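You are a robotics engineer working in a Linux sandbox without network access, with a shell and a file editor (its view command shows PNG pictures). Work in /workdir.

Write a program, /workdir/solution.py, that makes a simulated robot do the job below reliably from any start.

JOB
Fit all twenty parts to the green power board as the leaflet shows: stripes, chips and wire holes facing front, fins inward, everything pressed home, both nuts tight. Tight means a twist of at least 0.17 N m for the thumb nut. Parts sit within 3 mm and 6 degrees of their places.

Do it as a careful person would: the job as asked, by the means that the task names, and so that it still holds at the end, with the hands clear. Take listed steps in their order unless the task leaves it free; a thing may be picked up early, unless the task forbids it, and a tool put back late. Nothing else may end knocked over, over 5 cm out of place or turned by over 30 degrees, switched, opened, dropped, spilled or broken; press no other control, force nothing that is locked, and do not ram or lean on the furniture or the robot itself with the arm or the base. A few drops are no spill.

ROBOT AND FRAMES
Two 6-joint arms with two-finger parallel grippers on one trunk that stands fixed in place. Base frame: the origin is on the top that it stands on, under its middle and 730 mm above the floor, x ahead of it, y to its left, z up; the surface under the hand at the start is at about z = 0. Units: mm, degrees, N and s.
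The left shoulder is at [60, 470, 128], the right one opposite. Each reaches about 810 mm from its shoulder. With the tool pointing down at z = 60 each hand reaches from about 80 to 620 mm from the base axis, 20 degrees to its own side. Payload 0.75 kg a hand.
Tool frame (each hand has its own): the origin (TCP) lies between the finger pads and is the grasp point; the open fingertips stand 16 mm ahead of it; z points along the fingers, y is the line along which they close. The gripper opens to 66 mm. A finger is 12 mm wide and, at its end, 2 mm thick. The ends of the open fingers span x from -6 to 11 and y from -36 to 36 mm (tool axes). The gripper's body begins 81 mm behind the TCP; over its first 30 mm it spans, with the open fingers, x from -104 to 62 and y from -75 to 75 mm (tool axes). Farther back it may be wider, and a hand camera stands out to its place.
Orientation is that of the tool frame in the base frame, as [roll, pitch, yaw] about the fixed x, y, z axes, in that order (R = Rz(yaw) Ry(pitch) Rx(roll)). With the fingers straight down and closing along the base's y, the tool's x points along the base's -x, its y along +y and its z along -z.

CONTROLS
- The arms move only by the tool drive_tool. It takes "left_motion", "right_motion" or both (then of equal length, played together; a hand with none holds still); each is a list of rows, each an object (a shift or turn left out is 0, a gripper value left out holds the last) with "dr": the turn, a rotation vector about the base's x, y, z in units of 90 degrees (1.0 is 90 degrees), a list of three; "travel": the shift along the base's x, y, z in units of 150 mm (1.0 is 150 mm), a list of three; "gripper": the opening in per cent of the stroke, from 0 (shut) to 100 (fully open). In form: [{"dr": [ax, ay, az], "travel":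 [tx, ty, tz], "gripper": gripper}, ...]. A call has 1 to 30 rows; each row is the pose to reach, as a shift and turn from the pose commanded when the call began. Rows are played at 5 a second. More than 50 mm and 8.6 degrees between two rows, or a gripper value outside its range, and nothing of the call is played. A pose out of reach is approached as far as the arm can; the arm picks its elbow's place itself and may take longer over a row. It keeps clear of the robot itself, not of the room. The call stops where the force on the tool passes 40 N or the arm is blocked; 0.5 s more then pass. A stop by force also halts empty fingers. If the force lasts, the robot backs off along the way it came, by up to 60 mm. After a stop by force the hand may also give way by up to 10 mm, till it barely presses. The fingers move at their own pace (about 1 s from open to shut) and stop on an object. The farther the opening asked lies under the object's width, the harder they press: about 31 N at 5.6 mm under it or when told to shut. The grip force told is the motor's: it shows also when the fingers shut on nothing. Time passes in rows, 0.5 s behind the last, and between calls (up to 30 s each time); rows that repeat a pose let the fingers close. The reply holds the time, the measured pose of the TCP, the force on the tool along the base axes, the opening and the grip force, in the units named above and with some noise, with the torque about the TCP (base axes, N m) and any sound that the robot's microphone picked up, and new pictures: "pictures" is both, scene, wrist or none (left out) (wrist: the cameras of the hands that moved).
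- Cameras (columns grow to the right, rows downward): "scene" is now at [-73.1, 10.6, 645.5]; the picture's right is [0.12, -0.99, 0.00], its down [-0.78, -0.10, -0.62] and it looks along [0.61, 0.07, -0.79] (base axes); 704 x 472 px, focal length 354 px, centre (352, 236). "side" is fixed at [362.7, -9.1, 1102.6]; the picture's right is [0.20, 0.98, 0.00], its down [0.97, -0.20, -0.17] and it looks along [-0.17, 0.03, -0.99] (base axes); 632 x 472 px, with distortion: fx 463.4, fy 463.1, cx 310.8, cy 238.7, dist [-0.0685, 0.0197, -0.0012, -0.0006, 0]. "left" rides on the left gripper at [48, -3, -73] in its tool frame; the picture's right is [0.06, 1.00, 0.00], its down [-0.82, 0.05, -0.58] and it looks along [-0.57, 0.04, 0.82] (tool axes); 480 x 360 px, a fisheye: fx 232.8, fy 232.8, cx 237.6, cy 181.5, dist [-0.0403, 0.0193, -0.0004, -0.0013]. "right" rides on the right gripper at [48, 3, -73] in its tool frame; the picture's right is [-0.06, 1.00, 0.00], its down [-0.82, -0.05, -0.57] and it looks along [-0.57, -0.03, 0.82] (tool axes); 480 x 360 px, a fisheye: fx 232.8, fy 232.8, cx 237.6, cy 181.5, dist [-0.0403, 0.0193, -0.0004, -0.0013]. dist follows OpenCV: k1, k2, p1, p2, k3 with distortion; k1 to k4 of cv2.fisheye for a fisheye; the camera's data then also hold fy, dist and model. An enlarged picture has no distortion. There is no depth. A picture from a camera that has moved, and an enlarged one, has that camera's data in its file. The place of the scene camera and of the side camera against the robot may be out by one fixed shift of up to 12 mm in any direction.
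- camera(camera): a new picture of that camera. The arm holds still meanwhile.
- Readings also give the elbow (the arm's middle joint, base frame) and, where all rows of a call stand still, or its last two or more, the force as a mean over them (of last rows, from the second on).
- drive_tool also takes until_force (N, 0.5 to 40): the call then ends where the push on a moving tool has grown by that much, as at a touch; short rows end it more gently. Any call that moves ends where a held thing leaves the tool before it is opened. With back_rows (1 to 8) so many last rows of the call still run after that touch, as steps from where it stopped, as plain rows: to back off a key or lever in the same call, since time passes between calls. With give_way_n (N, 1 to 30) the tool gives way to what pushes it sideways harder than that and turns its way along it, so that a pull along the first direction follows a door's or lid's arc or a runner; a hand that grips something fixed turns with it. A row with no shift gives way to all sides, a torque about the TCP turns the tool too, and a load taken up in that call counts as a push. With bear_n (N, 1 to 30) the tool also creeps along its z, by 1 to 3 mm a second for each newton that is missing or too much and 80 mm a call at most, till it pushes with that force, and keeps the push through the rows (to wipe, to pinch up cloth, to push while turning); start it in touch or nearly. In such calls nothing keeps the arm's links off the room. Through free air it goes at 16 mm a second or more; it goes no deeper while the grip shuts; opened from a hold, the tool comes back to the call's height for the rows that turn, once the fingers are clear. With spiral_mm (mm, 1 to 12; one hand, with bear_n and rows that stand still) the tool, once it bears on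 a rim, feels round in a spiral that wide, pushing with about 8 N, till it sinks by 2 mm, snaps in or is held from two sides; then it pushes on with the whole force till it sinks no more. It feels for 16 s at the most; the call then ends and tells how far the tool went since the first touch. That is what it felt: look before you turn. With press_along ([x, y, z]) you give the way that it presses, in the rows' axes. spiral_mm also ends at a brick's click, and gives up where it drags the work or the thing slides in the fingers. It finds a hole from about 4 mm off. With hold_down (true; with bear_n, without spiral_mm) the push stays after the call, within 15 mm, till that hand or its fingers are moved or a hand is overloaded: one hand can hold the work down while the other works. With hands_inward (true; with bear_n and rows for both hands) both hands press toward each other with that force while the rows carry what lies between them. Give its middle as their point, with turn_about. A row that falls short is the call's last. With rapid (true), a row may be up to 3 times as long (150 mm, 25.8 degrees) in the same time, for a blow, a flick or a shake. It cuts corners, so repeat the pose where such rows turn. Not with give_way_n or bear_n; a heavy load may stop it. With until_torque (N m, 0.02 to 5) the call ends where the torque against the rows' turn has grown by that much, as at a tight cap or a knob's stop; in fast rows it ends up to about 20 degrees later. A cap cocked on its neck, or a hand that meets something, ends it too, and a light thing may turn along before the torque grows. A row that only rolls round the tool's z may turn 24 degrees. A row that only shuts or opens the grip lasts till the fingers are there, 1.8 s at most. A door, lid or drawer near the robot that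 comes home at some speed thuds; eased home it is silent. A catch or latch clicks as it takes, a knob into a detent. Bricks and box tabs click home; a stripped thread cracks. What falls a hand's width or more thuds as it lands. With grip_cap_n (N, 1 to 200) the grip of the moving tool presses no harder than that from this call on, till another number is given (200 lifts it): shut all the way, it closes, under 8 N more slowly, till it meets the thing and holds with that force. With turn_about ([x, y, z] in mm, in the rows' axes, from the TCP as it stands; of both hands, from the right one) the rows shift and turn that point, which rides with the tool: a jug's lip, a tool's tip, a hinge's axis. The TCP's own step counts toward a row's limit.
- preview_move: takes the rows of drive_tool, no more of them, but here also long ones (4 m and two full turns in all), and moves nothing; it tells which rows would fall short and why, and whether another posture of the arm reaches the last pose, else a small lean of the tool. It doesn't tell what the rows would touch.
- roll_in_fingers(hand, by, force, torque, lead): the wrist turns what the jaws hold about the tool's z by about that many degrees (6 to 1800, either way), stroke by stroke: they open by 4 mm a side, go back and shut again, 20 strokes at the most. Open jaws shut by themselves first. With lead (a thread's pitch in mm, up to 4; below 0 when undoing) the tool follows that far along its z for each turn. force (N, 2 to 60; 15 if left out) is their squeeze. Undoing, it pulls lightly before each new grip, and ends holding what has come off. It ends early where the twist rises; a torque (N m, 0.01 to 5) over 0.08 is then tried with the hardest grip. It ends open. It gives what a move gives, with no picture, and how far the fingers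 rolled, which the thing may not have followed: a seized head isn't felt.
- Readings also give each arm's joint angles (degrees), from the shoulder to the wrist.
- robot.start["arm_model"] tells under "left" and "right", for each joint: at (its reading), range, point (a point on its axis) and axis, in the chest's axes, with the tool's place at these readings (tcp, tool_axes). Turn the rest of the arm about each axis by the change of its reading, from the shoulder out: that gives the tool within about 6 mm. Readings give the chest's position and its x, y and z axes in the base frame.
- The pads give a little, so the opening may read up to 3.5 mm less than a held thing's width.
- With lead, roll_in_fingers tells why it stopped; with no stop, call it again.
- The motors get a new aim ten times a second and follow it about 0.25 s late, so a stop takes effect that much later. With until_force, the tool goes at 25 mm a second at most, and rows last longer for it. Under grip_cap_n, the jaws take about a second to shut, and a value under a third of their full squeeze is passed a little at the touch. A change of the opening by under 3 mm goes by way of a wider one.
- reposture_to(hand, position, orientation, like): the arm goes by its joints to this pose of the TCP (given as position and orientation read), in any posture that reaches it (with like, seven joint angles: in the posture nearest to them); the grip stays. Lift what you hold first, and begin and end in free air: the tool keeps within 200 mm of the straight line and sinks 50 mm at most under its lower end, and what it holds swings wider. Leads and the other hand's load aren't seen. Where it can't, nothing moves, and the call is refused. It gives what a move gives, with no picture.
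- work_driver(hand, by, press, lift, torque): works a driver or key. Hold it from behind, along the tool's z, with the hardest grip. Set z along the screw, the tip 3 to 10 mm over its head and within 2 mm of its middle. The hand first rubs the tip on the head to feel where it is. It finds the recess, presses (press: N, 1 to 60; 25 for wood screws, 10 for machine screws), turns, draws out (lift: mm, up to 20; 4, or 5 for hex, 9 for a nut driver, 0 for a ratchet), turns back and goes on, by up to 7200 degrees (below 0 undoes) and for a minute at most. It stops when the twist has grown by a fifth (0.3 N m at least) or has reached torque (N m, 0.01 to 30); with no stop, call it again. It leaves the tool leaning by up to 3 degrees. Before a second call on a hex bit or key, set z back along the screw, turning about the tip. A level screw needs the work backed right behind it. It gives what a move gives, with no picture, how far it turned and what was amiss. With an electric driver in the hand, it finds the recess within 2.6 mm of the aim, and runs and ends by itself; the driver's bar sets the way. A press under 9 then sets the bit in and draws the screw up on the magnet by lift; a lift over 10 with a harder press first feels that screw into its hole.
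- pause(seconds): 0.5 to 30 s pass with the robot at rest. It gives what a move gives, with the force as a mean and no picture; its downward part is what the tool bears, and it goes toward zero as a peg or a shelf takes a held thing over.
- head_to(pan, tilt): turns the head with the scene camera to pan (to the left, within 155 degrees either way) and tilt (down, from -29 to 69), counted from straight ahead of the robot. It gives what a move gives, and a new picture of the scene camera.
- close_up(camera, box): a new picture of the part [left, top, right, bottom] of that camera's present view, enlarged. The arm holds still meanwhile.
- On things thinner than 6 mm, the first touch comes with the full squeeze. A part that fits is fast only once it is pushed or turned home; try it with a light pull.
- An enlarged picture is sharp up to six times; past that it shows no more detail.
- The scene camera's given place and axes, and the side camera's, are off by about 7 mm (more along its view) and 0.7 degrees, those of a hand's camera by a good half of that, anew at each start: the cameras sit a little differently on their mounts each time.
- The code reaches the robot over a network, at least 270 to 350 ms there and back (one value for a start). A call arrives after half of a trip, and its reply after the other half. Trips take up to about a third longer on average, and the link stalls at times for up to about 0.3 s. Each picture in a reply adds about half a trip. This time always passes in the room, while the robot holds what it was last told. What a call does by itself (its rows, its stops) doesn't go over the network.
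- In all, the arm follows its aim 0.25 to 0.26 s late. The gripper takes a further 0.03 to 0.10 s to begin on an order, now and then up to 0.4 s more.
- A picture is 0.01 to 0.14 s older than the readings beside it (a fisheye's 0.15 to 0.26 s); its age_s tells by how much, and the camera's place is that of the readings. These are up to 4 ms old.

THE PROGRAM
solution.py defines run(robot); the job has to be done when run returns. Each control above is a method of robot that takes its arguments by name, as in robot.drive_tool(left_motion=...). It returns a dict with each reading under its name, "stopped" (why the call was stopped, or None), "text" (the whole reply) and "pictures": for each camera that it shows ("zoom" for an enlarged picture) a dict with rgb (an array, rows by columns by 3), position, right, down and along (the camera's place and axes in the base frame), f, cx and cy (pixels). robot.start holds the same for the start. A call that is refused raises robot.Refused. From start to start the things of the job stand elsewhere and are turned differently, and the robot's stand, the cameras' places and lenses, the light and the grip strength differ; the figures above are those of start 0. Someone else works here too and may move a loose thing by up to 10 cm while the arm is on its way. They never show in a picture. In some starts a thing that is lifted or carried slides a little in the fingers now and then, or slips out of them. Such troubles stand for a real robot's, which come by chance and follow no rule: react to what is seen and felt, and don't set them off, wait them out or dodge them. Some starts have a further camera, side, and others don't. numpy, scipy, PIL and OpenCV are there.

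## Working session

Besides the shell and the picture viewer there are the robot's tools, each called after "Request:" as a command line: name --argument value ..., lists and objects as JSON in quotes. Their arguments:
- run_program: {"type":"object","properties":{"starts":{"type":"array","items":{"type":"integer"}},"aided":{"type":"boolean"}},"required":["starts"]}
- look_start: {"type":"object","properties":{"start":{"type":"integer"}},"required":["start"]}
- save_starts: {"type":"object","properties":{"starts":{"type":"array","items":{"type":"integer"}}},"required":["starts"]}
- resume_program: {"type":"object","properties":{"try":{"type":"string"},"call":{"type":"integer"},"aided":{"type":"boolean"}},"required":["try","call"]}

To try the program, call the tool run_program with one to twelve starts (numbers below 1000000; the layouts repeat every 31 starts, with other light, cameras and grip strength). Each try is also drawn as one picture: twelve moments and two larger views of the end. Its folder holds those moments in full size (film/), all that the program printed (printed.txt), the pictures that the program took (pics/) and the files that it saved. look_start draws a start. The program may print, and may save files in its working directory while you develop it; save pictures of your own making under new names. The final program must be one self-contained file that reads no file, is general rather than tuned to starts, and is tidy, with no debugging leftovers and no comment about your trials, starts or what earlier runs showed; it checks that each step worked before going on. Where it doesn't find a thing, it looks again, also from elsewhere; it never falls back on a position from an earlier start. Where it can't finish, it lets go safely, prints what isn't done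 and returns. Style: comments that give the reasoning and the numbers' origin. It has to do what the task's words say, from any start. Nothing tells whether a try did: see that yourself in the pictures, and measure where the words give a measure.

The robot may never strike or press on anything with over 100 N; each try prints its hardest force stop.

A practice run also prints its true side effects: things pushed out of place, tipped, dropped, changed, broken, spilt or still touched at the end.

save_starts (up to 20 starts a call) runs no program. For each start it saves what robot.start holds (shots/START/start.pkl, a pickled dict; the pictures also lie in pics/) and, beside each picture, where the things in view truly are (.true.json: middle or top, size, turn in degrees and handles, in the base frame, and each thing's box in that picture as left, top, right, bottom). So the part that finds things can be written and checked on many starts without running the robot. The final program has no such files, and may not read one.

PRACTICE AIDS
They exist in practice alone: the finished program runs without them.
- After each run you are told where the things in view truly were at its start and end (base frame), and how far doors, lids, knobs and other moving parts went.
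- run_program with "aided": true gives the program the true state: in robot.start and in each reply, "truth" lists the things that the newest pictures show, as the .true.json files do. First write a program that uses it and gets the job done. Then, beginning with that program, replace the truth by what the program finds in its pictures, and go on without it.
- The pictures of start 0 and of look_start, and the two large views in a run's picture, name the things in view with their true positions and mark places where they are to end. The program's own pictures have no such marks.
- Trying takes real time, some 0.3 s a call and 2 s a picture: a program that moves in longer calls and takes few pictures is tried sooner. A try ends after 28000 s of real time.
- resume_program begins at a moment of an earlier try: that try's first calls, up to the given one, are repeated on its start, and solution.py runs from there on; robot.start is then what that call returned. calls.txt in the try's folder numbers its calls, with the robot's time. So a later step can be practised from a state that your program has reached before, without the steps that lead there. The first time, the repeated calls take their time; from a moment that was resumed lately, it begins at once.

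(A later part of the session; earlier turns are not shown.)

```bash
cd /workdir && wc -l src/* && cat dev/lg.sh && cat src/a_doc.py && cat src/g_plan.py
```

```text
    12 src/a_doc.py
   205 src/a_geo.py
   406 src/b_see.py
   188 src/c_models.py
   442 src/d_arm.py
   112 src/e_kit.py
   121 src/f_bench.py
   178 src/g_plan.py
   645 src/h_job.py
    17 src/i_run.py
    34 src/z_dbg.py
  2360 total
#!/bin/bash
# lg.sh run from to [grep -v pattern]
awk -v a=${2:-0} -v b=${3:-99999} '$1>=a && $1<=b' /workdir/runs/$1/log.txt | grep -v "${4:-  drive }" | sed -E 's/ \+- \[.*//; s/\[ +/[/g; s/ +\]/]/g; s/  +/ /g; s/([0-9]\.[0-9])[0-9]/\1/g; s/\. / /g; s/\.\]/]/g; s/ q0\.([0-9]) / q.\1 /' | cut -c1-${W:-150}
"""Fits the twenty parts of the power board kit, in the leaflet's order.

The arms' own readings are far too rough for pins in holes, so everything is done by sight:

1. The head finds the board and the two foam mats by fitting models of them to its pictures.
2. Before each pick and each fitting, the hand's camera looks at the mat or the board to learn where
   the hand truly is, and at the part to learn how it lies or how it sits in the fingers.
3. The part is lowered into its holes, pressed home, and looked at once the fingers have let go.
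   A nut is run down with strokes of the wrist till the twist is high enough.
4. A part that isn't where it should be, because it was moved or has slipped, is searched for and
   picked up as it lies. If need be it is turned upright by handing it from one hand to the other.
"""
# ------------------------------------------------------------------------------------------------
# Choosing grips. A route is a list of grips: the first picks the part up and the last fits it.
# Usually they are one. A part that lies on its side is turned upright by handing it over, and if
# only one hand reaches both the part and its place, by handing it back.
# Costs are weighed so that a millimetre of missing room counts 2 and ten degrees of lean count 1.
# ------------------------------------------------------------------------------------------------

CLEAR = 108.0              # height at which things cross the table; the highest part ends at 90
MEETING = (200, 0, 220)    # where the hands meet: over the bare table in front of the board
LEANS = (0, 8, -8, 15, -15, 22, -22, 30, -30, 38, -38, 45, -45)

# `pose` is the tool's in the part's frame; `twin` is the turn of the part that the grip takes for upright.
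Grip = collections.namedtuple('Grip', 'cost arm pose width opening twin', defaults=[np.eye(4)])


def cheapest(grips):
    return sorted((grip for grip in grips if grip.cost < np.inf), key=lambda grip: grip.cost)


def opened(width, play=14):
    return round(min(width + play, FULL_OPENING))


def embraces(part, grip, width):
    """Whether the fingertips are the first of the hand to meet the part, and meet it where it is that wide."""
    things, span = [(part.shape, np.eye(4))], 2000.0
    for side in (-1, 1):
        origin = apply(grip @ TIPS, (0, 1000 * side, 0))
        rays = apply(grip @ TIPS, [(0, 0, -back) for back in (0, 3, 6, 12)]) - origin
        span = span - cast(things, origin, rays / norm(rays, axis=1)[:, None])[0]
    return span.max() > 0.85 * width - 0.5 and gap(apply(grip, hand_skin(round(width + 2))), things) > 0


def room_for(tool, opening, things):
    """The hand's distance from the things. A thin post may pass between the hand's points, so theirs count too."""
    theirs = np.vstack([apply(T, shape.points) for shape, T in things])
    return min(gap(apply(tool, hand_skin(opening)), things), gap(theirs[theirs[:, 2] > 30], [(hand(opening), tool)]))


def strain(arm, tool, opening, things):
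    """The cost of having the hand at a pose among the things."""
    q = arm.aim(tool)
    if q is None or arm.aim(raised(tool, 25)) is None or abs(q[5]) > 168 or abs(q[3]) > 110:
        return np.inf
    points = hand_skin(opening)
    room, body = room_for(tool, opening, things), apply(tool, points[points[:, 2] < -60])[:, 2].min()
    # A straight elbow or wrist makes the hand hard to steer; a low body may meet what has no model.
    return np.inf if room <= 0 else (2 * max(0, 5 - room) + 0.2 * max(0, 50 - q[2]) + 0.8 * max(0, 44 - q[2])
                                     + 0.3 * max(0, 30 - q[4]) + 0.02 * max(0, abs(q[5]) - 90) + 0.2 * max(0, 55 - body))


def fitting_grips(part, arms, bench):
    grips = []
    for (rank, (width, frame)), half in itertools.product(enumerate(part.pinches), (0, 180)):
        # A nut has to turn about the wrist's axis. Other parts are tipped a little by a leaning hand's push.
        for lean in (0,) if part.stop else LEANS:
            grip = grip_at(frame @ pose(yaw=half), lean)
            for arm in arms if embraces(part, grip, width) else ():
                cost = strain(arm, bench.place(part) @ grip, opened(width, 8), bench.on('board', part))
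                grips.append(Grip(cost + 1.5 * rank + 0.07 * abs(lean), arm, grip, width, opened(width)))
    # A packed part is kept the way round that it came, if that can be done.
    extra = [0] + [8 * (part.state == 'packed')] * len(part.twins)
    return cheapest(g._replace(cost=g.cost + cost, pose=twin @ g.pose, twin=twin)
                    for g in cheapest(grips) for twin, cost in zip(part.twins, extra))


def holding_grips(part, arms):
    """Grips from all sides. Where there is room the tips go past the middle, which holds round things better."""
    grips = []
    for (width, frame), half, lean in itertools.product(part.holds, (0, 180), range(0, 360, 15)):
        for depth, cost in ((2, 0), (0, 1), (-4, 4)):
            grip = grip_at(frame @ pose(yaw=half), lean) @ pose(z=depth)
            if embraces(part, grip, width):
                cost += 0.08 * norm(frame[:3, 3] - part.shape.middle)
                grips += [Grip(cost, arm, grip, width, opened(width)) for arm in arms]
    return grips


def pick_pose(part, grip):
    """The tool's pose for picking. Fingers that are nearly level are kept so, and over the ground, or one would miss a flat part."""
    tips = part.T @ grip.pose @ TIPS
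    if abs(tips[2, 1]) < 0.15:
        tips[:3, :3] = Rotation.align_vectors([tips[:3, 1] * (1, 1, 0)], [tips[:3, 1]])[0].as_matrix() @ tips[:3, :3]
    short = apply(part.T, part.shape.points)[:, 2].min() + 0.5 - (tips[2, 3] - 5 * abs(tips[2, 0]))
    return raised(tips, np.clip(short, 0, 3)) @ inv(TIPS)


def way_up(tool):
    """The steepest way that the hand can come and go with a finger on either side of a thing."""
    up = (0, 0, 1) - tool[2, 1] * tool[:3, 1]
    return up / norm(up)


def as_pick(grip, part, bench):
    """The grip, with the cost of picking the part up with it added."""
    tool, things = pick_pose(part, grip), bench.everything(part)
    tilt, askew = slant(tool[:3, 2], (0, 0, -1)), abs(90 - slant(tool[:3, 1], (0, 0, 1)))
    if tilt > 62 or gap(apply(tool, hand_skin(round(grip.width + 2))), things) <= 0:          # nothing else may be pinched
        return grip._replace(cost=np.inf)
    cost, opening = min((strain(grip.arm, tool, opened(grip.width, play), things) + extra, opened(grip.width, play))
                        for play, extra in ((14, 0), (8, 3)))
    if cost < np.inf and askew > 10 and min(room_for(pose(*way_up(tool) * by) @ tool, opening, things) for by in (15, 35)) <= 0:
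        return grip._replace(cost=np.inf)
    repeats = sum(norm(T[:3, 3] - tool[:3, 3]) < 12 and angle_between(T, tool) < 20 for T in part.tried)
    cost += 0.03 * tilt + max(0, tilt - 50) + 0.05 * askew + 0.3 * bench.overhang(apply(tool, hand_skin(opening))) + 3 * repeats
    return grip._replace(cost=grip.cost + cost, opening=opening)


def crowding(a, b):
    """The cost of two hands' holding a part together, while either of them opens."""
    room = 30.0
    for one, other, opening in ((a, b, round(a.width)), (a, b, a.opening), (b, a, b.opening)):
        shut = round(other.width)
        room = min(room, gap(apply(one.pose, hand_skin(opening)), [(hand(shut), other.pose)]),
                   gap(apply(other.pose, hand_skin(shut)), [(hand(opening), one.pose)]))
        if room < 3:
            return np.inf
    return max(0, 9 - room)


def facing(grips, others):
    """For each grip and each of the others, the other's cost and that of not coming from the opposite side."""
    ways, other_ways = (np.reshape([g.pose[:3, 2] for g in group], (-1, 3)) for group in (grips, others))
    angles = np.degrees(np.arccos(np.clip(ways @ other_ways.T, -1, 1)))
    two_hands = np.outer([g.arm.sense for g in grips], [g.arm.sense for g in others]) < 0
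    return np.where(two_hands & (angles > 84), 0.04 * (180 - angles) + [g.cost for g in others], np.inf)


def partners(grip, others, outlook=0.0):
    """Up to three grips of the other hand to take the part from this one, with the cost of that added.

    `outlook` is the least that each of them will cost afterwards.
    """
    costs = facing([grip], others)[0]
    tried = (others[k]._replace(cost=costs[k] + crowding(grip, others[k]))
             for k in np.argsort(costs + outlook)[:40] if (costs + outlook)[k] < np.inf)
    return cheapest(itertools.islice((g for g in tried if g.cost < np.inf), 3))


def routes(part, arms, bench):
    """The routes for a part, about the cheapest first. One that ends with None only takes it to the bare table."""
    ends = fitting_grips(part, arms, bench)
    direct = cheapest(as_pick(grip, part, bench) for grip in ends)
    yield from ([grip] for grip in direct if grip.cost < 12)
    holds = holding_grips(part, arms)
    picks = cheapest(as_pick(grip, part, bench) for grip in holds)
    starts = [[start for start in picks if start.arm is arm][:60] for arm in arms]

    def cost(route):          # a hand-over counts 5; a part that is laid down is no nearer to its place
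        return sum(grip.cost + 5 if grip else 45 for grip in route) - 5

    found = [[grip] for grip in direct if grip.cost >= 12]
    found += [[start, end] for own in starts for start in own for end in partners(start, ends)[:1]]
    yield from sorted((route for route in found if cost(route) < 20), key=cost)[:30]
    found, outlook = [route for route in found if cost(route) >= 20], facing(holds, ends).min(1, initial=np.inf)
    for start in (start for own in starts for start in own[:30:2]):
        found += [[start, hold, end] for hold in partners(start, holds, outlook) for end in partners(hold, ends)[:1]]
        found += [[start, None]]
    yield from sorted(found, key=cost)[:100]


def meeting(part, hands):
    """A pose of the part at which two hands, given as (arm, tool's pose in the part's frame), both reach it well."""
    across = sum(arm.sense * grip[:3, 2] for arm, grip in hands)
    level = step(np.r_[0, 0, 0, Rotation.align_vectors([[0, 1, 0]], [across])[0].as_rotvec(degrees=True)])
    best, least = None, np.inf
    for spin, yaw in itertools.product(range(0, 360, 15), (0, -20, 20)):
        T, cost = pose(*MEETING, yaw, spin) @ level @ pose(*-part.shape.middle), 0.0
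        for (arm, grip), back in itertools.product(hands, (0, 80)):
            tool = T @ grip @ pose(z=-back)
            q = arm.aim(tool)
            if q is None or max(abs(q[3]), abs(q[5])) > 160 or apply(tool, hand_skin(40))[:, 2].min() < CLEAR:
                cost = np.inf
                break
            cost += 0.02 * abs(q[3]) + 0.01 * abs(q[5]) + 0.3 * max(0, 35 - q[4]) + 0.3 * max(0, q[4] - 110)
        if cost < least:
            best, least = T, cost
    return best
```

```bash
cd /workdir && W=200 dev/lg.sh 047_start74 385 500 | cut -c1-200 | head -130
```

```text
385 612s fit part q.8 279 [0.3 0 -0.4 0.4 0.0 0.0] 
385 612s hold [-0.2 0.0 -1.0 0.4 0.1 0.0]
386 615s moved [-1.9 0.7 -1.2 0.1 0.2 0.0] sag [-0.0 1.1 0.6 -0.1 -0.0 -0.0] 
387 616s moved [-1.2 -0.5 -0.8 -0.1 0.2 0.0] sag [-0.0 1.1 0.7 -0.1 0.0 -0.0] 
388 616s fit bearings q.7 532 [0.4 0.6 -0.7 -0.0 -0.0 0.1] [0.4 0.6 -0.7 -0.0 -0.0 0.1]
389 616s fit part q.8 269 [-0.0 -0.1 0.0 0.3 -0.1 -0] 
389 616s hold [-0.3 -0.1 -0.9 0.8 -0.0 0.0]
390 618s moved [1.2 -0.3 -0.0 0.1 -0.0 -0.1] sag [-0.0 1.1 0.7 -0.1 -0.0 0] 
391 620s moved [1.8 -0.9 -1 -0.0 -0.1 -0.0] sag [0.0 1.2 0.7 -0.1 -0.0 0.0] 
392 621s moved [0.2 -1.2 -0.8 -0.2 0.1 -0.0] sag [0.0 1.2 0.7 -0.0 0.0 0.0] 
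393 622s moved [0.7 0.6 -1.0 0.2 -0.2 0.0] sag [0.0 1.2 0.7 -0.0 -0.2 0.0] 
394 624s moved [0.4 0.9 4.2 0.3 -0.4 0.1] sag [0.0 1.2 0.7 -0.0 -0.2 0.0] 
394 624s sink [-1.0 0.7 6.1 0.4 0.3 0.1] [-1.8 1.6 8.8]
395 636s SPIRAL 3.425954893487076
396 638s pressed 6 3.32521017012803 [1.2 -1.1 20.8] 
398 640s fit bearings q.7 508 [-0.0 -0.4 0.6 0.0 0.1 -0.0] [-0.0 -0.4 0.6 0.0 0.1 -0.0]
398 640s fit part q.9 220 [-0.2 0.1 3.2 4.2 -1.4 0.9] 
398 640s fit part q.8 221 [-0.1 0.4 -1.6 4.1 -1.3 0.9] 
398 640s SITS front heat sink q.9 [-0.2 0.1 3.2 4.2 -1.4 0.9]
399 644s pressed 14 2.649389112440625 [2.4 -2.2 29.7] 
401 646s fit bearings q.7 512 [0.0 0.0 0.0 0.0 -0.0 -0.0] [0.0 0.0 0.0 0.0 -0.0 -0.0]
401 646s fit part q.9 221 [-0.4 0.2 3.0 4.3 -0.9 0.9] 
401 646s fit part q.9 222 [-0.3 0.5 -1.8 4.2 -0.9 0.9] 
401 646s SITS front heat sink q.9 [-0.4 0.2 3.0 4.3 -0.9 0.9]
403 650s moved [-1.2 -0.4 -4.5 -0.4 0.2 -0.1] sag [0.0 1.2 0.7 -0.0 -0.2 0.0] 
404 650s fit bearings q.5 757 [-0.0 -0.3 -0.1 -0.0 -0.1 -0.0] [-0.0 -0.3 -0.1 -0.0 -0.1 -0.0]
404 650s fit part q.9 208 [-0.5 -0.0 3.2 3.9 -1.0 0.9] 
404 650s fit part q.9 205 [-0.5 0.0 -1.5 3.6 -0.8 0.9] 
404 650s RESULT front heat sink q.9 [-0.5 -0.0 3.2 3.9 -1.0 0.9]
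404 650s TROUBLE front heat sink it does not sit right
405 653s repos l 0 {'hand': 'left', 'position': [391.312211813394, 127.4522227230756, 101.2399036823804], 'orientation': [177.5031395855384, -0.814340245863711, 87.9857180289001], 'like': [47.09390098
406 655s moved [-0.6 0.0 0.1 -0.0 -0.0 -0.0] sag [0.0 1.2 0.7 -0.0 -0.2 -0.0] 
407 659s moved [3.3 0.7 -5.6 0.0 1.4 0.1] sag [-0.0 0.7 0.5 -0.0 -0.1 -0.0] far
409 659s fit search q.9 591 [-0.3 -0.0 -0.1 0.0 0.0 -0.0] 
411 659s fit search q.9 583 [-0.0 0.0 -0.0 -0.0 0.0 0.0] 
418 659s SPOTS [[396.0, 124.0, 40.0], [418.0, 154.0, 35.0], [435.0, 83.0, 60.0], [443.0, 73.0, 22.0]]
422 659s fit guess q.9 391 [0.0 0 0 0 -0.0 -0.0] [np.float64(0.823529411764706)]
423 702s moved [-0.1 -0.9 0.8 0.1 0.2 0.1] sag [-0.0 1.1 0.6 0 -0.1 -0.0] far
424 702s fit bearings q.8 647 [-0.4 0.3 0.5 -0.0 -0.5 -0.0] [-0.4 0.3 0.5 -0.0 -0.5 -0.0]
425 702s doubles [0.7 0.7 0.8 0.6] [0, 1, 2]
425 702s likeliest [89.8 114.9 305.1] [0 -10.7 -4.8] 0 0.0 0.0
425 702s fit found q.7 139 [0.0 -0.0 0 0.0 0.0 -0.0] [0.7 1080.1 1 397.0 124.7 42.8 0 0.0 1]
425 702s FOUND front heat sink set [398.0 123.5 22 0 0 179.6]
426 724s moved [0.1 0.8 -1.8 0.0 0.2 -0.0] sag [-0.0 1.2 0.5 -0.0 -0.1 -0.0] 
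427 726s moved [0.2 0.0 2.8 -0.0 0.0 -0.0] sag [-0.0 1.2 0.2 -0.0 0.1 -0.0] 
428 726s fit bearings q.6 706 [-0.0 -0.6 1.0 0.0 -0.1 0.0] [-0.0 -0.6 1.0 0.0 -0.1 0.0]
429 728s moved [-0.2 0.3 -0 -0.0 0.1 -0.0] sag [-0.0 1.2 0.2 -0.0 0.1 -0.0] 
430 728s fit bearings q.6 751 [0.1 0.4 -0.6 0.0 0.2 -0.0] [0.1 0.4 -0.6 0.0 0.2 -0.0]
430 728s fit part q.9 207 [-0.4 -0.0 3.4 3.9 -1.0 0.9] 
430 728s fit part q.9 206 [-0.4 0.0 -1.3 3.6 -0.9 0.9] 
430 728s RESULT front heat sink q.9 [-0.4 -0.0 3.4 3.9 -1.0 0.9]
430 728s TROUBLE front heat sink it does not sit right
431 732s moved [0.1 -2.1 -5 -0.2 0.2 -0.1] sag [0 1.3 0.5 -0.0 -0.1 -0.0] 
432 736s moved [3.2 0.7 -6.2 0.0 1.7 -0.0] sag [-0.0 0.7 0.5 -0.0 -0.1 -0.0] far
434 736s fit search q.9 591 [-0.0 -0.0 -0.1 0.0 0.0 0] 
436 736s fit search q.9 583 [-0.0 0.0 -0.0 -0 0.0 -0] 
443 736s SPOTS [[396.0, 124.0, 40.0], [418.0, 154.0, 35.0], [435.0, 83.0, 60.0], [443.0, 73.0, 22.0]]
447 736s fit guess q.9 395 [0.0 0 0 0 -0.0 -0.0] [np.float64(0.823512747875354)]
448 772s moved [-1.4 0.5 0.4 0.2 0.4 0.2] sag [-0.0 1.1 0.6 -0.0 -0.1 -0.0] far
449 772s fit bearings q.8 668 [-0.4 0.2 0.4 0.0 -0.1 -0.0] [-0.4 0.2 0.4 0.0 -0.1 -0.0]
450 772s doubles [0.7 0.7 0.7 0.7] [0, 1, 2, 3]
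450 772s likeliest [132.6 161.6 313.5 299.7] [0 -12.2 -7.3 -0.4] 0 0.0 0.0
450 772s fit found q.8 144 [-0 0.0 -0 -0 0.0 -0] [0.7 1080.3 1 396.8 125.0 43.3 -0 0.0 1]
450 772s FOUND front heat sink stray [399.3 123.9 30.3 0.0 -5.9 -179.1]
450 772s GRIP front heat sink [('left', 0.1, 24, [0, 0, 24, 0, 0, 90])]
451 794s moved [0.7 0.6 -1.4 -0.3 0.1 0.2] sag [-0.0 1.3 0.3 0.0 0 0.0] 
452 795s moved [0.6 0.6 0.9 0.3 -0.0 -0.1] sag [-0.0 1.3 0.2 -0.0 -0.0 0.0] 
453 795s fit bearings q.6 715 [0.4 0.0 0.6 0.1 -0.3 0.0] [0.4 0.0 0.6 0.1 -0.3 0.0]
454 795s fit part q.9 304 [0.0 -0.3 -5.3 -0.5 0.1 -0.0] 
454 795s doubles [0.9 0.9 0.8 0.8] [0, 1, 3]
454 795s likeliest [206 211.0 213.6] [0 -11.1 -6.9] 0 0.0 0.0
455 799s moved [1.6 -1.1 1.4 -0.1 -0.1 0.1] sag [0.0 1.3 0.1 0.0 0.0 0.1] 
456 799s fit bearings q.5 752 [-0.4 0.0 -0.3 -0.1 0.1 0.0] [-0.4 0.0 -0.3 -0.1 0.1 0.0]
457 799s fit part q.9 305 [0.1 -0.3 0.6 -0.0 -0.4 -0.0] 
458 803s moved [-1.2 0.3 0.6 -0.0 -0.0 0.0] sag [-0.0 1.2 0.2 0.0 0.0 0.1] 
459 804s shut [1.5 0.2 0.9 0.2 -0.0 0.2] width 24 23.2
460 806s moved [-1.1 -0.6 -4.8 -0.4 0.7 -0.3] sag [-0.0 1.2 0.2 0.0 0.0 0.1] 
461 808s moved [-2.9 0.6 -4.7 -0.1 0.5 -0.2] sag [-0.0 1.3 0.5 -0.0 -0.0 -0.1] 
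462 809s moved [-1.1 1.4 0.3 0.0 -0.1 0.1] sag [-0.1 1.3 0.5 0 -0.1 -0.1] 
463 811s moved [0.6 -1.1 -0.1 0.2 0.1 -0.0] sag [-0.0 1.2 0.6 -0.1 -0.1 -0.0] 
464 811s fit bearings q.8 571 [0.0 0.1 0.3 0.0 0.0 -0.0] [0.0 0.1 0.3 0.0 0.0 -0.0]
465 811s fit part q.8 272 [0.4 0.0 0.6 0.1 0.2 -0.2] 
465 811s hold [-1.1 0.0 -0.2 0.1 0.2 -0.2]
465 811s likeliest [98.6 114.8] [0 0] 0 0.0 0.0
466 811s fit bearings q.8 580 [0.2 -0.2 0.7 -0.0 -0.0 0.0] [0.2 -0.2 0.7 -0.0 -0.0 0.0]
467 811s fit part q.8 272 [-0 0 0.0 -0.0 0.0 0.0] 
467 811s hold [-1.1 0.0 -0.2 0.1 0.2 -0.1]
468 815s moved [0.8 -1.0 0.9 -0.0 0.0 0.2] sag [0.0 1.2 0.5 -0.1 -0.0 0.1] 
469 815s fit bearings q.7 559 [0.0 -0.1 -0.8 0.0 0.1 -0] [0.0 -0.1 -0.8 0.0 0.1 -0]
470 815s fit part q.7 267 [-0.0 -0.0 0.0 0.2 0.0 0.0] 
470 815s hold [-1.1 -0.0 -0.2 0.3 0.3 -0.1]
471 818s moved [0 -0.0 -0.1 -0.1 -0.1 0.0] sag [0.0 1.2 0.5 -0.0 -0.0 0.1] 
472 819s moved [0.3 0.0 -1.0 0.0 0.1 -0.0] sag [0.0 1.2 0.5 -0.0 -0.0 0.1] 
472 819s sink [-0.0 0.2 1.8 -0.1 0.0 -0.0] [0.7 -0.7 2]
473 820s moved [0.3 0.1 0.6 0.0 0.1 -0.0] sag [0.0 1.2 0.5 -0.0 -0.0 0.1] 
473 820s sink [-0.2 0.2 -0.3 -0.1 0.0 -0.0] [0.6 0.1 8.2]
474 822s pressed 6 -0.437540437378445 [2.1 -2.8 16.4] 
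476 824s fit bearings q.7 526 [-0.2 0.1 -0.5 -0.0 0.0 0.0] [-0.2 0.1 -0.5 -0.0 0.0 0.0]
476 824s fit part q.8 211 [-0.2 0.4 1.1 -0.2 -0.1 -0.1] 
476 824s fit part q.8 214 [-0.2 0.3 -3.8 -0.2 -0.2 -0.1] 
476 824s SITS front heat sink q.8 [-0.2 0.4 1.1 -0.2 -0.1 -0.1]
478 828s moved [-0.9 -0.5 -2.2 -0.1 0.2 0.0] sag [0.0 1.2 0.5 -0.0 -0.0 0.1] 
479 828s fit bearings q.6 759 [-0.1 0.3 0.1 0.0 -0.1 0.0] [-0.1 0.3 0.1 0.0 -0.1 0.0]
479 828s fit part q.9 190 [-0.1 0.0 0.3 -0.3 0.2 -0.2] 
479 828s fit part q.8 192 [-0.3 0.0 -4.5 -0.6 0.5 -0.2] 
479 828s RESULT front heat sink q.9 [-0.1 0.0 0.3 -0.3 0.2 -0.2]
480 832s moved [-0.1 1.2 -1.5 -0.0 -0.0 -0.3] sag [0.0 1.3 0.5 -0.0 -0.1 0] 
481 836s moved [3.5 0.9 -4.8 0.0 1.4 0.1] sag [-0.0 0.7 0.5 -0.0 -0.1 -0.0] far
482 836s GRIP clamp bar [('left', 9.5, 40, [0, 0, 2, 0, 0, -90])]
483 842s moved [1.2 -0.8 2.3 -0.0 -0.1 0.1] sag [-0.0 0.8 0.5 -0.0 -0.1 -0.1] far
484 844s moved [-0.3 1.2 0.8 0.0 0.1 -0.0] sag [-0.0 0.8 0.3 -0.0 -0.0 -0.1] 
485 844s fit bearings q.5 222 [1.0 -10.0 2.0 3.1 -0.2 -0.6] [-22.8 -55.0 2.0 3.1 -0.3 -3.6]
485 844s TROUBLE clamp bar no bearings
486 847s moved [0.6 -0.9 -1.8 -0.3 -0.1 -0.2] sag [-0.0 0.9 0.4 0.0 -0.0 -0.2] 
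487 851s moved [-0.1 -0.8 0.3 -0.3 0.0 -0.0] sag [-0.0 0.8 0.5 -0.0 -0.1 -0.0] far
489 851s fit search q.9 588 [0.0 0.0 -0.1 0.0 0.0 -0.0] 
491 851s fit search q.9 583 [-0.0 0.0 -0.0 -0 0.0 -0] 
498 851s SPOTS [[374.0, 339.0, 14.0], [375.0, 313.0, 14.0]]
500 851s fit guess q1.0 195 [-0 0 -0 -0 0 -0] [np.float64(1.0)]
```

```bash
cd /workdir && sed -n 1,330p src/h_job.py
```

```text
# ------------------------------------------------------------------------------------------------
# The hands' work
# ------------------------------------------------------------------------------------------------

ROLL = 150.0               # how far the wrist rolls either way in a stroke; its stops lie at 175
SEATED = 3.2               # a part that is home is seen at most this high; on its pins it stands 6 mm higher
TIGHT = 0.24               # N m beyond the wrist's friction: 0.17 is asked for, and the fingers slip from about 0.3


class Hands:
    """Getting about, and measuring parts with the hands' cameras."""

    def __init__(self, robot):
        self.link = Link(robot)
        self.arms = {side: Arm(self.link, side) for side in ('left', 'right')}
        self.bench = Bench(self.link)

    def dump(self):  #DBG
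        return dict(arms={s: {k: v for k, v in a.__dict__.items() if k not in ('link', 'held')} for s, a in self.arms.items()}, held={s: a.held and ([p.shape for p in self.bench.parts].index(a.held[0]), a.held[1]) for s, a in self.arms.items()}, parts=[(p.T, p.state, p.tried, p.strayed) for p in self.bench.parts], bench={k: getattr(self.bench, k) for k in ('T', 'head', 'eye')}, views=[dbg_pack(v) for v in self.bench.first_views] if DBG.views else [], n=DBG.n)  #DBG

    def lowest(self, arm, tool):
        return min(apply(T, shape.points)[:, 2].min() if k else (T @ TIPS)[2, 3] - 4
                   for k, (shape, T) in enumerate(arm.carried(tool)))

    def rise(self, arm):
        """Gets the hand into free air."""
        if arm.meets:
            arm.meets = False
            if not arm.held:
                arm.move(arm.tool() @ pose(z=-70), pace=15, free=False)
            arm.swing(arm.ready)
        tool = arm.tool()
        short = CLEAR - self.lowest(arm, tool)
        if short > 8:
            arm.move(arm.within_reach(raised(tool, short + 4)), pace=25)

    def travel(self, arm, T, opening=None):
        """Up, across and down to T."""
        self.rise(arm)
        short = CLEAR - self.lowest(arm, T)
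        if short > 8:
            arm.move(arm.within_reach(raised(T, short)), opening)
            arm.move(arm.within_reach(T), pace=25)
        else:
            arm.move(arm.within_reach(T), opening)

    def park(self, arm):
        """Up and outward, where the arm hides neither the board nor a mat from the head."""
        if not arm.parked:
            self.rise(arm)
            arm.move(pose(350, -500 * arm.sense, 280) @ DOWN, opening=40)
            arm.parked = True

    def call_up(self, arm):
        """Clears the way for an arm. The first time, it looks at the board and at its mat from high up."""
        for other in self.arms.values():
            if other is not arm:
                self.park(other)
        if len(arm.fixes) < 2:
            self.rise(arm)
            for support, aside in (('board', pose(-40, -60 * arm.sense)), (arm.side, pose())):
                T = self.bench.T[support] @ aside
                for shift in ((-40, 0, 160), (-70, 20, 190)):
                    arm.move(pose(*(T[:3, 3] + shift)) @ DOWN, opening=FULL_OPENING)
                    if arm.take_bearings(self.bench.on(support), T):
                        break
                else:
                    raise Trouble('no bearings')

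    def bearings(self, arm, support, near, but=None):
        view = arm.take_bearings(self.bench.on(support, but), pose(*near[:2, 3], self.bench.T[support][2, 3]))
        if not view:
            raise Trouble('no bearings')
        return view

    def measure_part(self, arm, part, others, T, pivot, doubt, view=None):
        """Fits a part, thought to be at T, in the given picture of the hand's camera or in a close one."""
        tool = arm.tool()
        view = view or arm.view(apply(inv(tool), corners(part.shape, T, 4)))
        fit = Fit(view, [(part.shape, T)], others + arm.carried(tool)[:1], pivot, doubt)
        dbg_fit('part', fit, view)  #DBG
        return fit

    def measure_hold(self, arm, part, others, doubt):
        """Finds how the part sits in the fingers. It may have slid, or pivoted between them."""
        tool = arm.tool()
        T = tool @ arm.held[1]
        view = arm.view(apply(inv(tool), corners(part.shape, T, 6)))
        arm.check_hold()
        best = None
        for doubt in (doubt, [2.5, 1, 5, 2, 6, 2], [3, 1, 8, 2, 16, 2], [5, 2, 6, 8, 10, 8]):
            fit = self.measure_part(arm, part, others, T, tool @ TIPS, doubt, view)
            if not best or fit.quality > best.quality + 0.06:          # more freedom alone gains a little
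                best = fit
            if best.quality > 0.7 * part.plain:
                break
        if best.quality < 0.52 * part.plain:
            raise Trouble('it is not seen in the fingers')
        arm.held = (part.shape, inv(tool) @ best.move @ T)
        note('  hold', unstep(inv(TIPS) @ arm.held[1] @ part.planned @ TIPS))  #DBG
        return view

    def seat(self, arm, part, height):
        """How far the part stands off its place, as a step; None if it isn't seen there.

        Its holes leave it little play but in height: it is about that high, or stands on its pins.
        """
        place = self.bench.place(part)
        view, others = self.bearings(arm, 'board', place, part), self.bench.on('board', part)
        if norm(view.T[:3, 3] - place[:3, 3]) > 170:
            view = arm.view(apply(inv(arm.tool()), corners(part.shape, place, 10)))
        fits = [(self.measure_part(arm, part, others, raised(place, h), place, [0.5, 0.5, 2, 2, 2, 2], view), h)
                for h in (height, height + 5)]
        fit, height = fits[int(fits[1][0].quality > fits[0][0].quality + 0.1)]
        note('  SITS' if arm.held else 'RESULT', part.name, 'q%.2f' % fit.quality, fit.step + (0, 0, height, 0, 0, 0))  #DBG
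        return fit.step + (0, 0, height, 0, 0, 0) if fit.quality > 0.55 else None

    def sits(self, arm, part, height=0.0, unseen=False):
        """Whether the part is seen in its place at that height; `unseen` if it can't be made out."""
        off = self.seat(arm, part, height)
        return unseen if off is None else norm(off[:2]) < 2 and off[2] < height + SEATED and norm(off[3:]) < 5


Finding = collections.namedtuple('Finding', 'T quality sunk merit sure')


class Searching(Hands):
    """Finding a part that has fallen or been moved."""

    def candidates(self, view, part, spot, ways):
        """Poses that the part may have near a spot, fitted to the view; the likeliest first."""
        known, ground = self.bench.everything(part) + view.cover, self.bench.ground(spot)
        poses = [T for T in self.bench.usual(part) if norm(T[:2, 3] - spot[:2]) < 25 + part.shape.radius]
        # It may also lie on top of other parts.
        for height in (ground, spot[2]) if spot[2] > ground + 12 else (ground,):
            poses += guesses(view, part.shape, ways, spot, height, known)
        return sorted((self.tested(view, part, T, [2, 2, 2, 7, 7, 7]) for T in poses), key=lambda found: -found.merit)

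    def tested(self, view, part, T, doubt):
        """Fits the part near T and judges the fit. Edges alone are misled by stripes, colours alone by a shadow."""
        shape, known = part.shape, self.bench.everything(part) + view.cover
        fit = Fit(view, [(shape, T)], known, pose(*apply(T, shape.middle)), doubt)
        area, gain = explained(view, shape, fit.move @ T, known)
        dbg_fit('tested', fit, view, np.r_[area, gain]) if DBG.all else 0  #DBG
        in_holes = any(norm((usual - fit.move @ T)[:3, 3]) < 8 for usual in self.bench.usual(part))
        body = apply(fit.move @ T, shape.points[shape.points[:, 2] >= 0] if in_holes else shape.points)
        sunk = max(self.bench.sunk(body), -gap(body, known))          # below 0 it floats, which is as unlikely
        merit = fit.quality ** 2 * area * max(gain + 0.15, 0.02) / (1 + (max(abs(sunk) - 3, 0) / 6) ** 2)
        sure = fit.count > 35 and gain > -0.02 and fit.quality + 2 * min(gain, 0.07) > 0.72
        sure |= fit.count > 400 and fit.quality > 0.85                      # grey fins look much like the table
        return Finding(fit.move @ T, fit.quality, sunk, merit, sure and sunk < 10)

    def best_double(self, view, part, T):
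        """Which of a pose and its doubles the edges, the pins and the colours speak for: index and finding."""
        known, poses = self.bench.everything(part) + view.cover, [T @ turn for turn in (np.eye(4), *part.doubles)]
        found = [self.tested(view, part, T, [1, 1, 1.5, 2, 2, 2]) for T in poses]
        left = [k for k, f in enumerate(found) if f.quality > max(other.quality for other in found) - 0.12]
        credit = np.array([60 * f.quality - 2 * max(abs(f.sunk) - 2, 0) + 10 * pins_seen(view, part.shape, f.T, known)
                           for f in (found[k] for k in left)])
        note('  doubles', np.round([f.quality for f in found], 2), left)  #DBG
        best = left[likeliest(view, part.shape, [poses[k] for k in left], known, credit)]
        return best, found[best]

    def settle(self, part, view, close, poses, ways):
        """What a first view, the poses that it suggests and a close view make of the part.

        The two cameras may disagree by a centimetre, but hardly in their turn.
        """
        middle = apply(poses[0], part.shape.middle)
        found = [self.tested(close, part, T, [5, 5, 3, 5, 5, 5]) for T in poses[:3]]
        found = sorted(found + self.candidates(close, part, middle * (1, 1, 0), ways), key=lambda f: -f.merit)[:4]
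        found = [max(f, self.tested(close, part, f.T, [2, 2, 2, 7, 7, 7]), key=lambda f: f.merit) for f in found]
        T = max(found, key=lambda f: f.merit + self.tested(view, part, f.T, [5, 5, 3, 2, 2, 2]).merit).T
        return self.best_double(close, part, T)[1]

    def hover(self, point, height, yaw=0):
        """Brings the nearer hand over a point, and lets it take bearings if a support is in view."""
        arm = min(self.arms.values(), key=lambda arm: arm.outward(pose(*point))[1])
        self.call_up(arm)
        # The camera looks ahead, so the hand can stay in front of the leaflet.
        self.travel(arm, pose(min(point[0], self.bench.T['board'][0, 3] + LEAFLET), point[1], height, yaw) @ DOWN, FULL_OPENING)
        with contextlib.suppress(Trouble):
            self.bearings(arm, self.bench.nearest(point + (60, 0, 0)), pose(*point))
        return arm

    def examine(self, part, view, spot, ways):
        """Tells whether the part lies at a spot of a view. A hand's camera has to bear it out from above."""
        found = self.candidates(view, part, spot, ways)
        dbg_fit('guess', Fit(view, [(part.shape, found[0].T)], [], found[0].T, [0.1] * 6), view, [found[0].quality])  #DBG
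        if max(f.quality for f in found) < 0.3:
            return False
        poses, middle = [f.T for f in found], part.shape.middle
        for yaw in (0, 50, -50):
            arm = self.hover(apply(poses[0], middle), CLEAR + 22, yaw)
            close = arm.view(apply(inv(arm.tool()), corners(part.shape, poses[0], part.shape.radius)))
            T, quality, _, _, sure = self.settle(part, view, close, poses, ways)
            dbg_fit('found', Fit(close, [(part.shape, T)], [], T, [0.1] * 6), close, np.r_[quality, _, sure, apply(T, middle), T[2, :3]])  #DBG
            # Far from where it was looked for, the picture may have cut it off.
            if sure and norm(apply(T, middle) - apply(poses[0], middle)) < 0.5 * part.shape.radius or quality < 0.45:
                break
            poses = [T]
        if not sure:
            return False
        part.T, part.state = raised(T, np.clip(self.bench.sunk(apply(T, part.shape.points)), 0, 6)), 'stray'
        for state, usual, rise in zip(('packed', 'set'), self.bench.usual(part), (0, part.stop)):
            # Its pins or its thread hold it if it stands this near; all turns of a nut are alike.
            offs = [unstep(inv(usual) @ T @ twin) for twin in part.twins]
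            if any(norm(off[:2]) < 2.5 and off[2] < rise + SEATED and norm(off[3:5]) < 5 and abs(off[5]) < 16 for off in offs):
                part.T, part.state = raised(usual, max(0, offs[0][2]) if rise else 0), state
        part.strayed |= part.state == 'stray'
        note('FOUND', part.name, part.state, unstep(part.T))  #DBG
        return True

    def examine_all(self, part, views, places, ways):
        for view, spot in zip(views, places):
            with contextlib.suppress(Unreachable):
                if self.examine(part, view, spot, ways):
                    return True
        return False

    def locate(self, part):
        """Looks with the head, and then with the hands behind whatever may hide the part from it."""
        bench, ways = self.bench, ways_to_lie(part.shape)
        for arm in self.arms.values():
            self.park(arm)
        for side in self.arms:
            with contextlib.suppress(Trouble):
                bench.find_mat(side, bench.T[side], ((50, 20), (125, 48)))          # a mat is a loose thing too
        spots_seen = [apply(T, part.shape.middle) for T in bench.usual(part)
                      if self.tested(bench.view(corners(part.shape, T, 20)), part, T, [1, 1, 2, 2, 2, 2]).sure]
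        spots_seen += bench.sightings(part)[:5]
        note('SPOTS', np.array(spots_seen).round().tolist())  #DBG
        views = [bench.view(spot + (20 + 1.5 * part.shape.radius) * np.vstack([np.eye(3), -np.eye(3)])) for spot in spots_seen]
        if self.examine_all(part, views, spots_seen, ways):
            return
        stations = [bench.T['board'][:3, 3] + (x, y, 0) for x in (-190, -50, 80) for y in (-230, -80, 80, 230)]
        stations += [bench.T[side][:3, 3] + (x, 0, 0) for side in self.arms for x in (-110, 50)]
        stations += [np.array([40.0, y, 0]) for y in (-190, 190)]          # beside the mast
        for point in sorted(stations, key=lambda point: norm(point[:2] - part.T[:2, 3])):
            try:
                arm = self.hover(point, 200)
            except Unreachable:
                continue
            view = arm.view()
            near = [spot for _, spot in spots(view, part.shape, bench.everything(part) + view.cover, count=3)
                    if norm(spot[:2] - point[:2]) < 160 and spot[2] < CLEAR]
            views = [arm.view(apply(inv(arm.tool()), corners(part.shape, pose(*spot), 20))) for spot in near]
            if self.examine_all(part, views, near, ways):
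                return
        raise Missing('it is nowhere to be seen')


class Fetching(Searching):
    """Getting a part into a grip that suits its place."""

    def choose_route(self, part):
        for route in routes(part, self.arms.values(), self.bench):
            if any(b and meeting(part, [(a.arm, a.pose), (b.arm, b.pose)]) is None for a, b in zip(route, route[1:])):
                continue
            if route[0].arm.clears_itself(pick_pose(part, route[0])):
                twin = (route[-1] or route[0]).twin
                part.T = part.T @ twin
                note('GRIP', part.name, [g and (g.arm.side, round(float(g.cost), 1), g.width, unstep(inv(twin) @ g.pose @ TIPS @ inv(DOWN)).round().astype(int).tolist()) for g in route])  #DBG
                return [grip and grip._replace(pose=inv(twin) @ grip.pose) for grip in route]
        raise Trouble('no grip reaches it')

    def sight(self, arm, part):
        """Looks at the part that is to be picked. In its mat it can only be shifted and turned a little."""
        if part.state == 'packed':
            view = self.bearings(arm, part.side, part.T)
            fit = self.measure_part(arm, part, self.bench.on(part.side, part), part.T, part.T, [1.5, 1.5, 0.3, 0.2, 0.2, 2], view)
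        else:
            with contextlib.suppress(Trouble):
                self.bearings(arm, self.bench.nearest(part.T[:3, 3]), part.T)
            middle = pose(*apply(part.T, part.shape.middle))
            for doubt in (2.5, 9, 16):        # away from the supports, the hand is less sure of where it is
                view = arm.view(apply(inv(arm.tool()), corners(part.shape, part.T, 2 * doubt)))
                fit = self.measure_part(arm, part, self.bench.everything(part), part.T, middle, [doubt] * 3 + [2] * 3, view)
                if fit.quality > 0.65:
                    break
        if fit.quality < 0.55:
            raise Trouble('it is not where it was')
        part.T = fit.move @ part.T
        return view

    def shut_on(self, arm, part, T, grip):
        """Grips the part that stands at T. The fingers draw it into line, but not along their faces."""
        arm.grip(0)
        note('  shut', unstep(inv(T @ grip.pose @ TIPS) @ arm.tool() @ TIPS), 'width', grip.width, arm.get('opening'))  #DBG
        if not max(0.3, grip.width - 6) < arm.get('opening') < grip.width + 3:
            arm.grip(grip.opening)
            raise Trouble('the fingers did not get it')
        off = unstep(inv(T @ grip.pose @ TIPS) @ arm.tool() @ TIPS) * (1, 0, 1, 0, 1, 0)
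        arm.held, part.state = (part.shape, inv(grip.pose @ TIPS @ step(off) @ inv(TIPS))), 'held'
        part.planned = grip.pose  #DBG

    def pick(self, part, grip):
        arm, tips, packed = grip.arm, TIPS[:3, 3], part.state == 'packed'
        tool = pick_pose(part, grip)
        part.tried.append(tool)
        up = way_up(tool)
        over = ((apply(part.T, part.shape.points) - apply(tool, tips)) @ up).max()
        self.travel(arm, pose(*up * (over + 24)) @ tool, grip.opening)
        view = self.sight(arm, part)
        if not packed and part.doubles:
            other, found = self.best_double(view, part, part.T)
            if other:
                part.T = found.T
                raise Mistaken('it lies another way round')
        if norm(arm.home_in(pose(*up * 9) @ pick_pose(part, grip), tips, 3)) > 8:
            raise Trouble('the hand met something')
        self.sight(arm, part)
        goal = pick_pose(part, grip)
        if norm(arm.home_in(goal, tips, 1.3)) > 5:
            raise Trouble('the fingers did not get down to it')
        heights = apply(part.T, part.shape.points)[:, 2] - apply(goal, tips)[2]
        if not packed and (heights.min() > -2.5 or np.ptp(heights) < 12):
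            # Only the touch tells the height well enough for a flat thing.
            arm.press(raised(goal, heights.min() - 1.5), 2, tips)
        self.shut_on(arm, part, part.T, grip)
        gripped = arm.tool()
        if packed and part.binds:
            # A long slot grips what is drawn a little askew; rocking lets the mat fall free each time it passes square.
            arm.move(raised(gripped, 2), pace=5, free=False)
            arm.drive([raised(arm.command, 0.7 * k) @ pose(yaw=2.5 * np.sin(k * np.pi / 3)) for k in range(1, 19)])
        arm.move(raised(gripped, 25), pace=8, free=False)
        if packed and not self.mat_stayed(arm, part):
            arm.move(gripped, pace=8, free=False)
            arm.held = None
            arm.grip(grip.opening)
```

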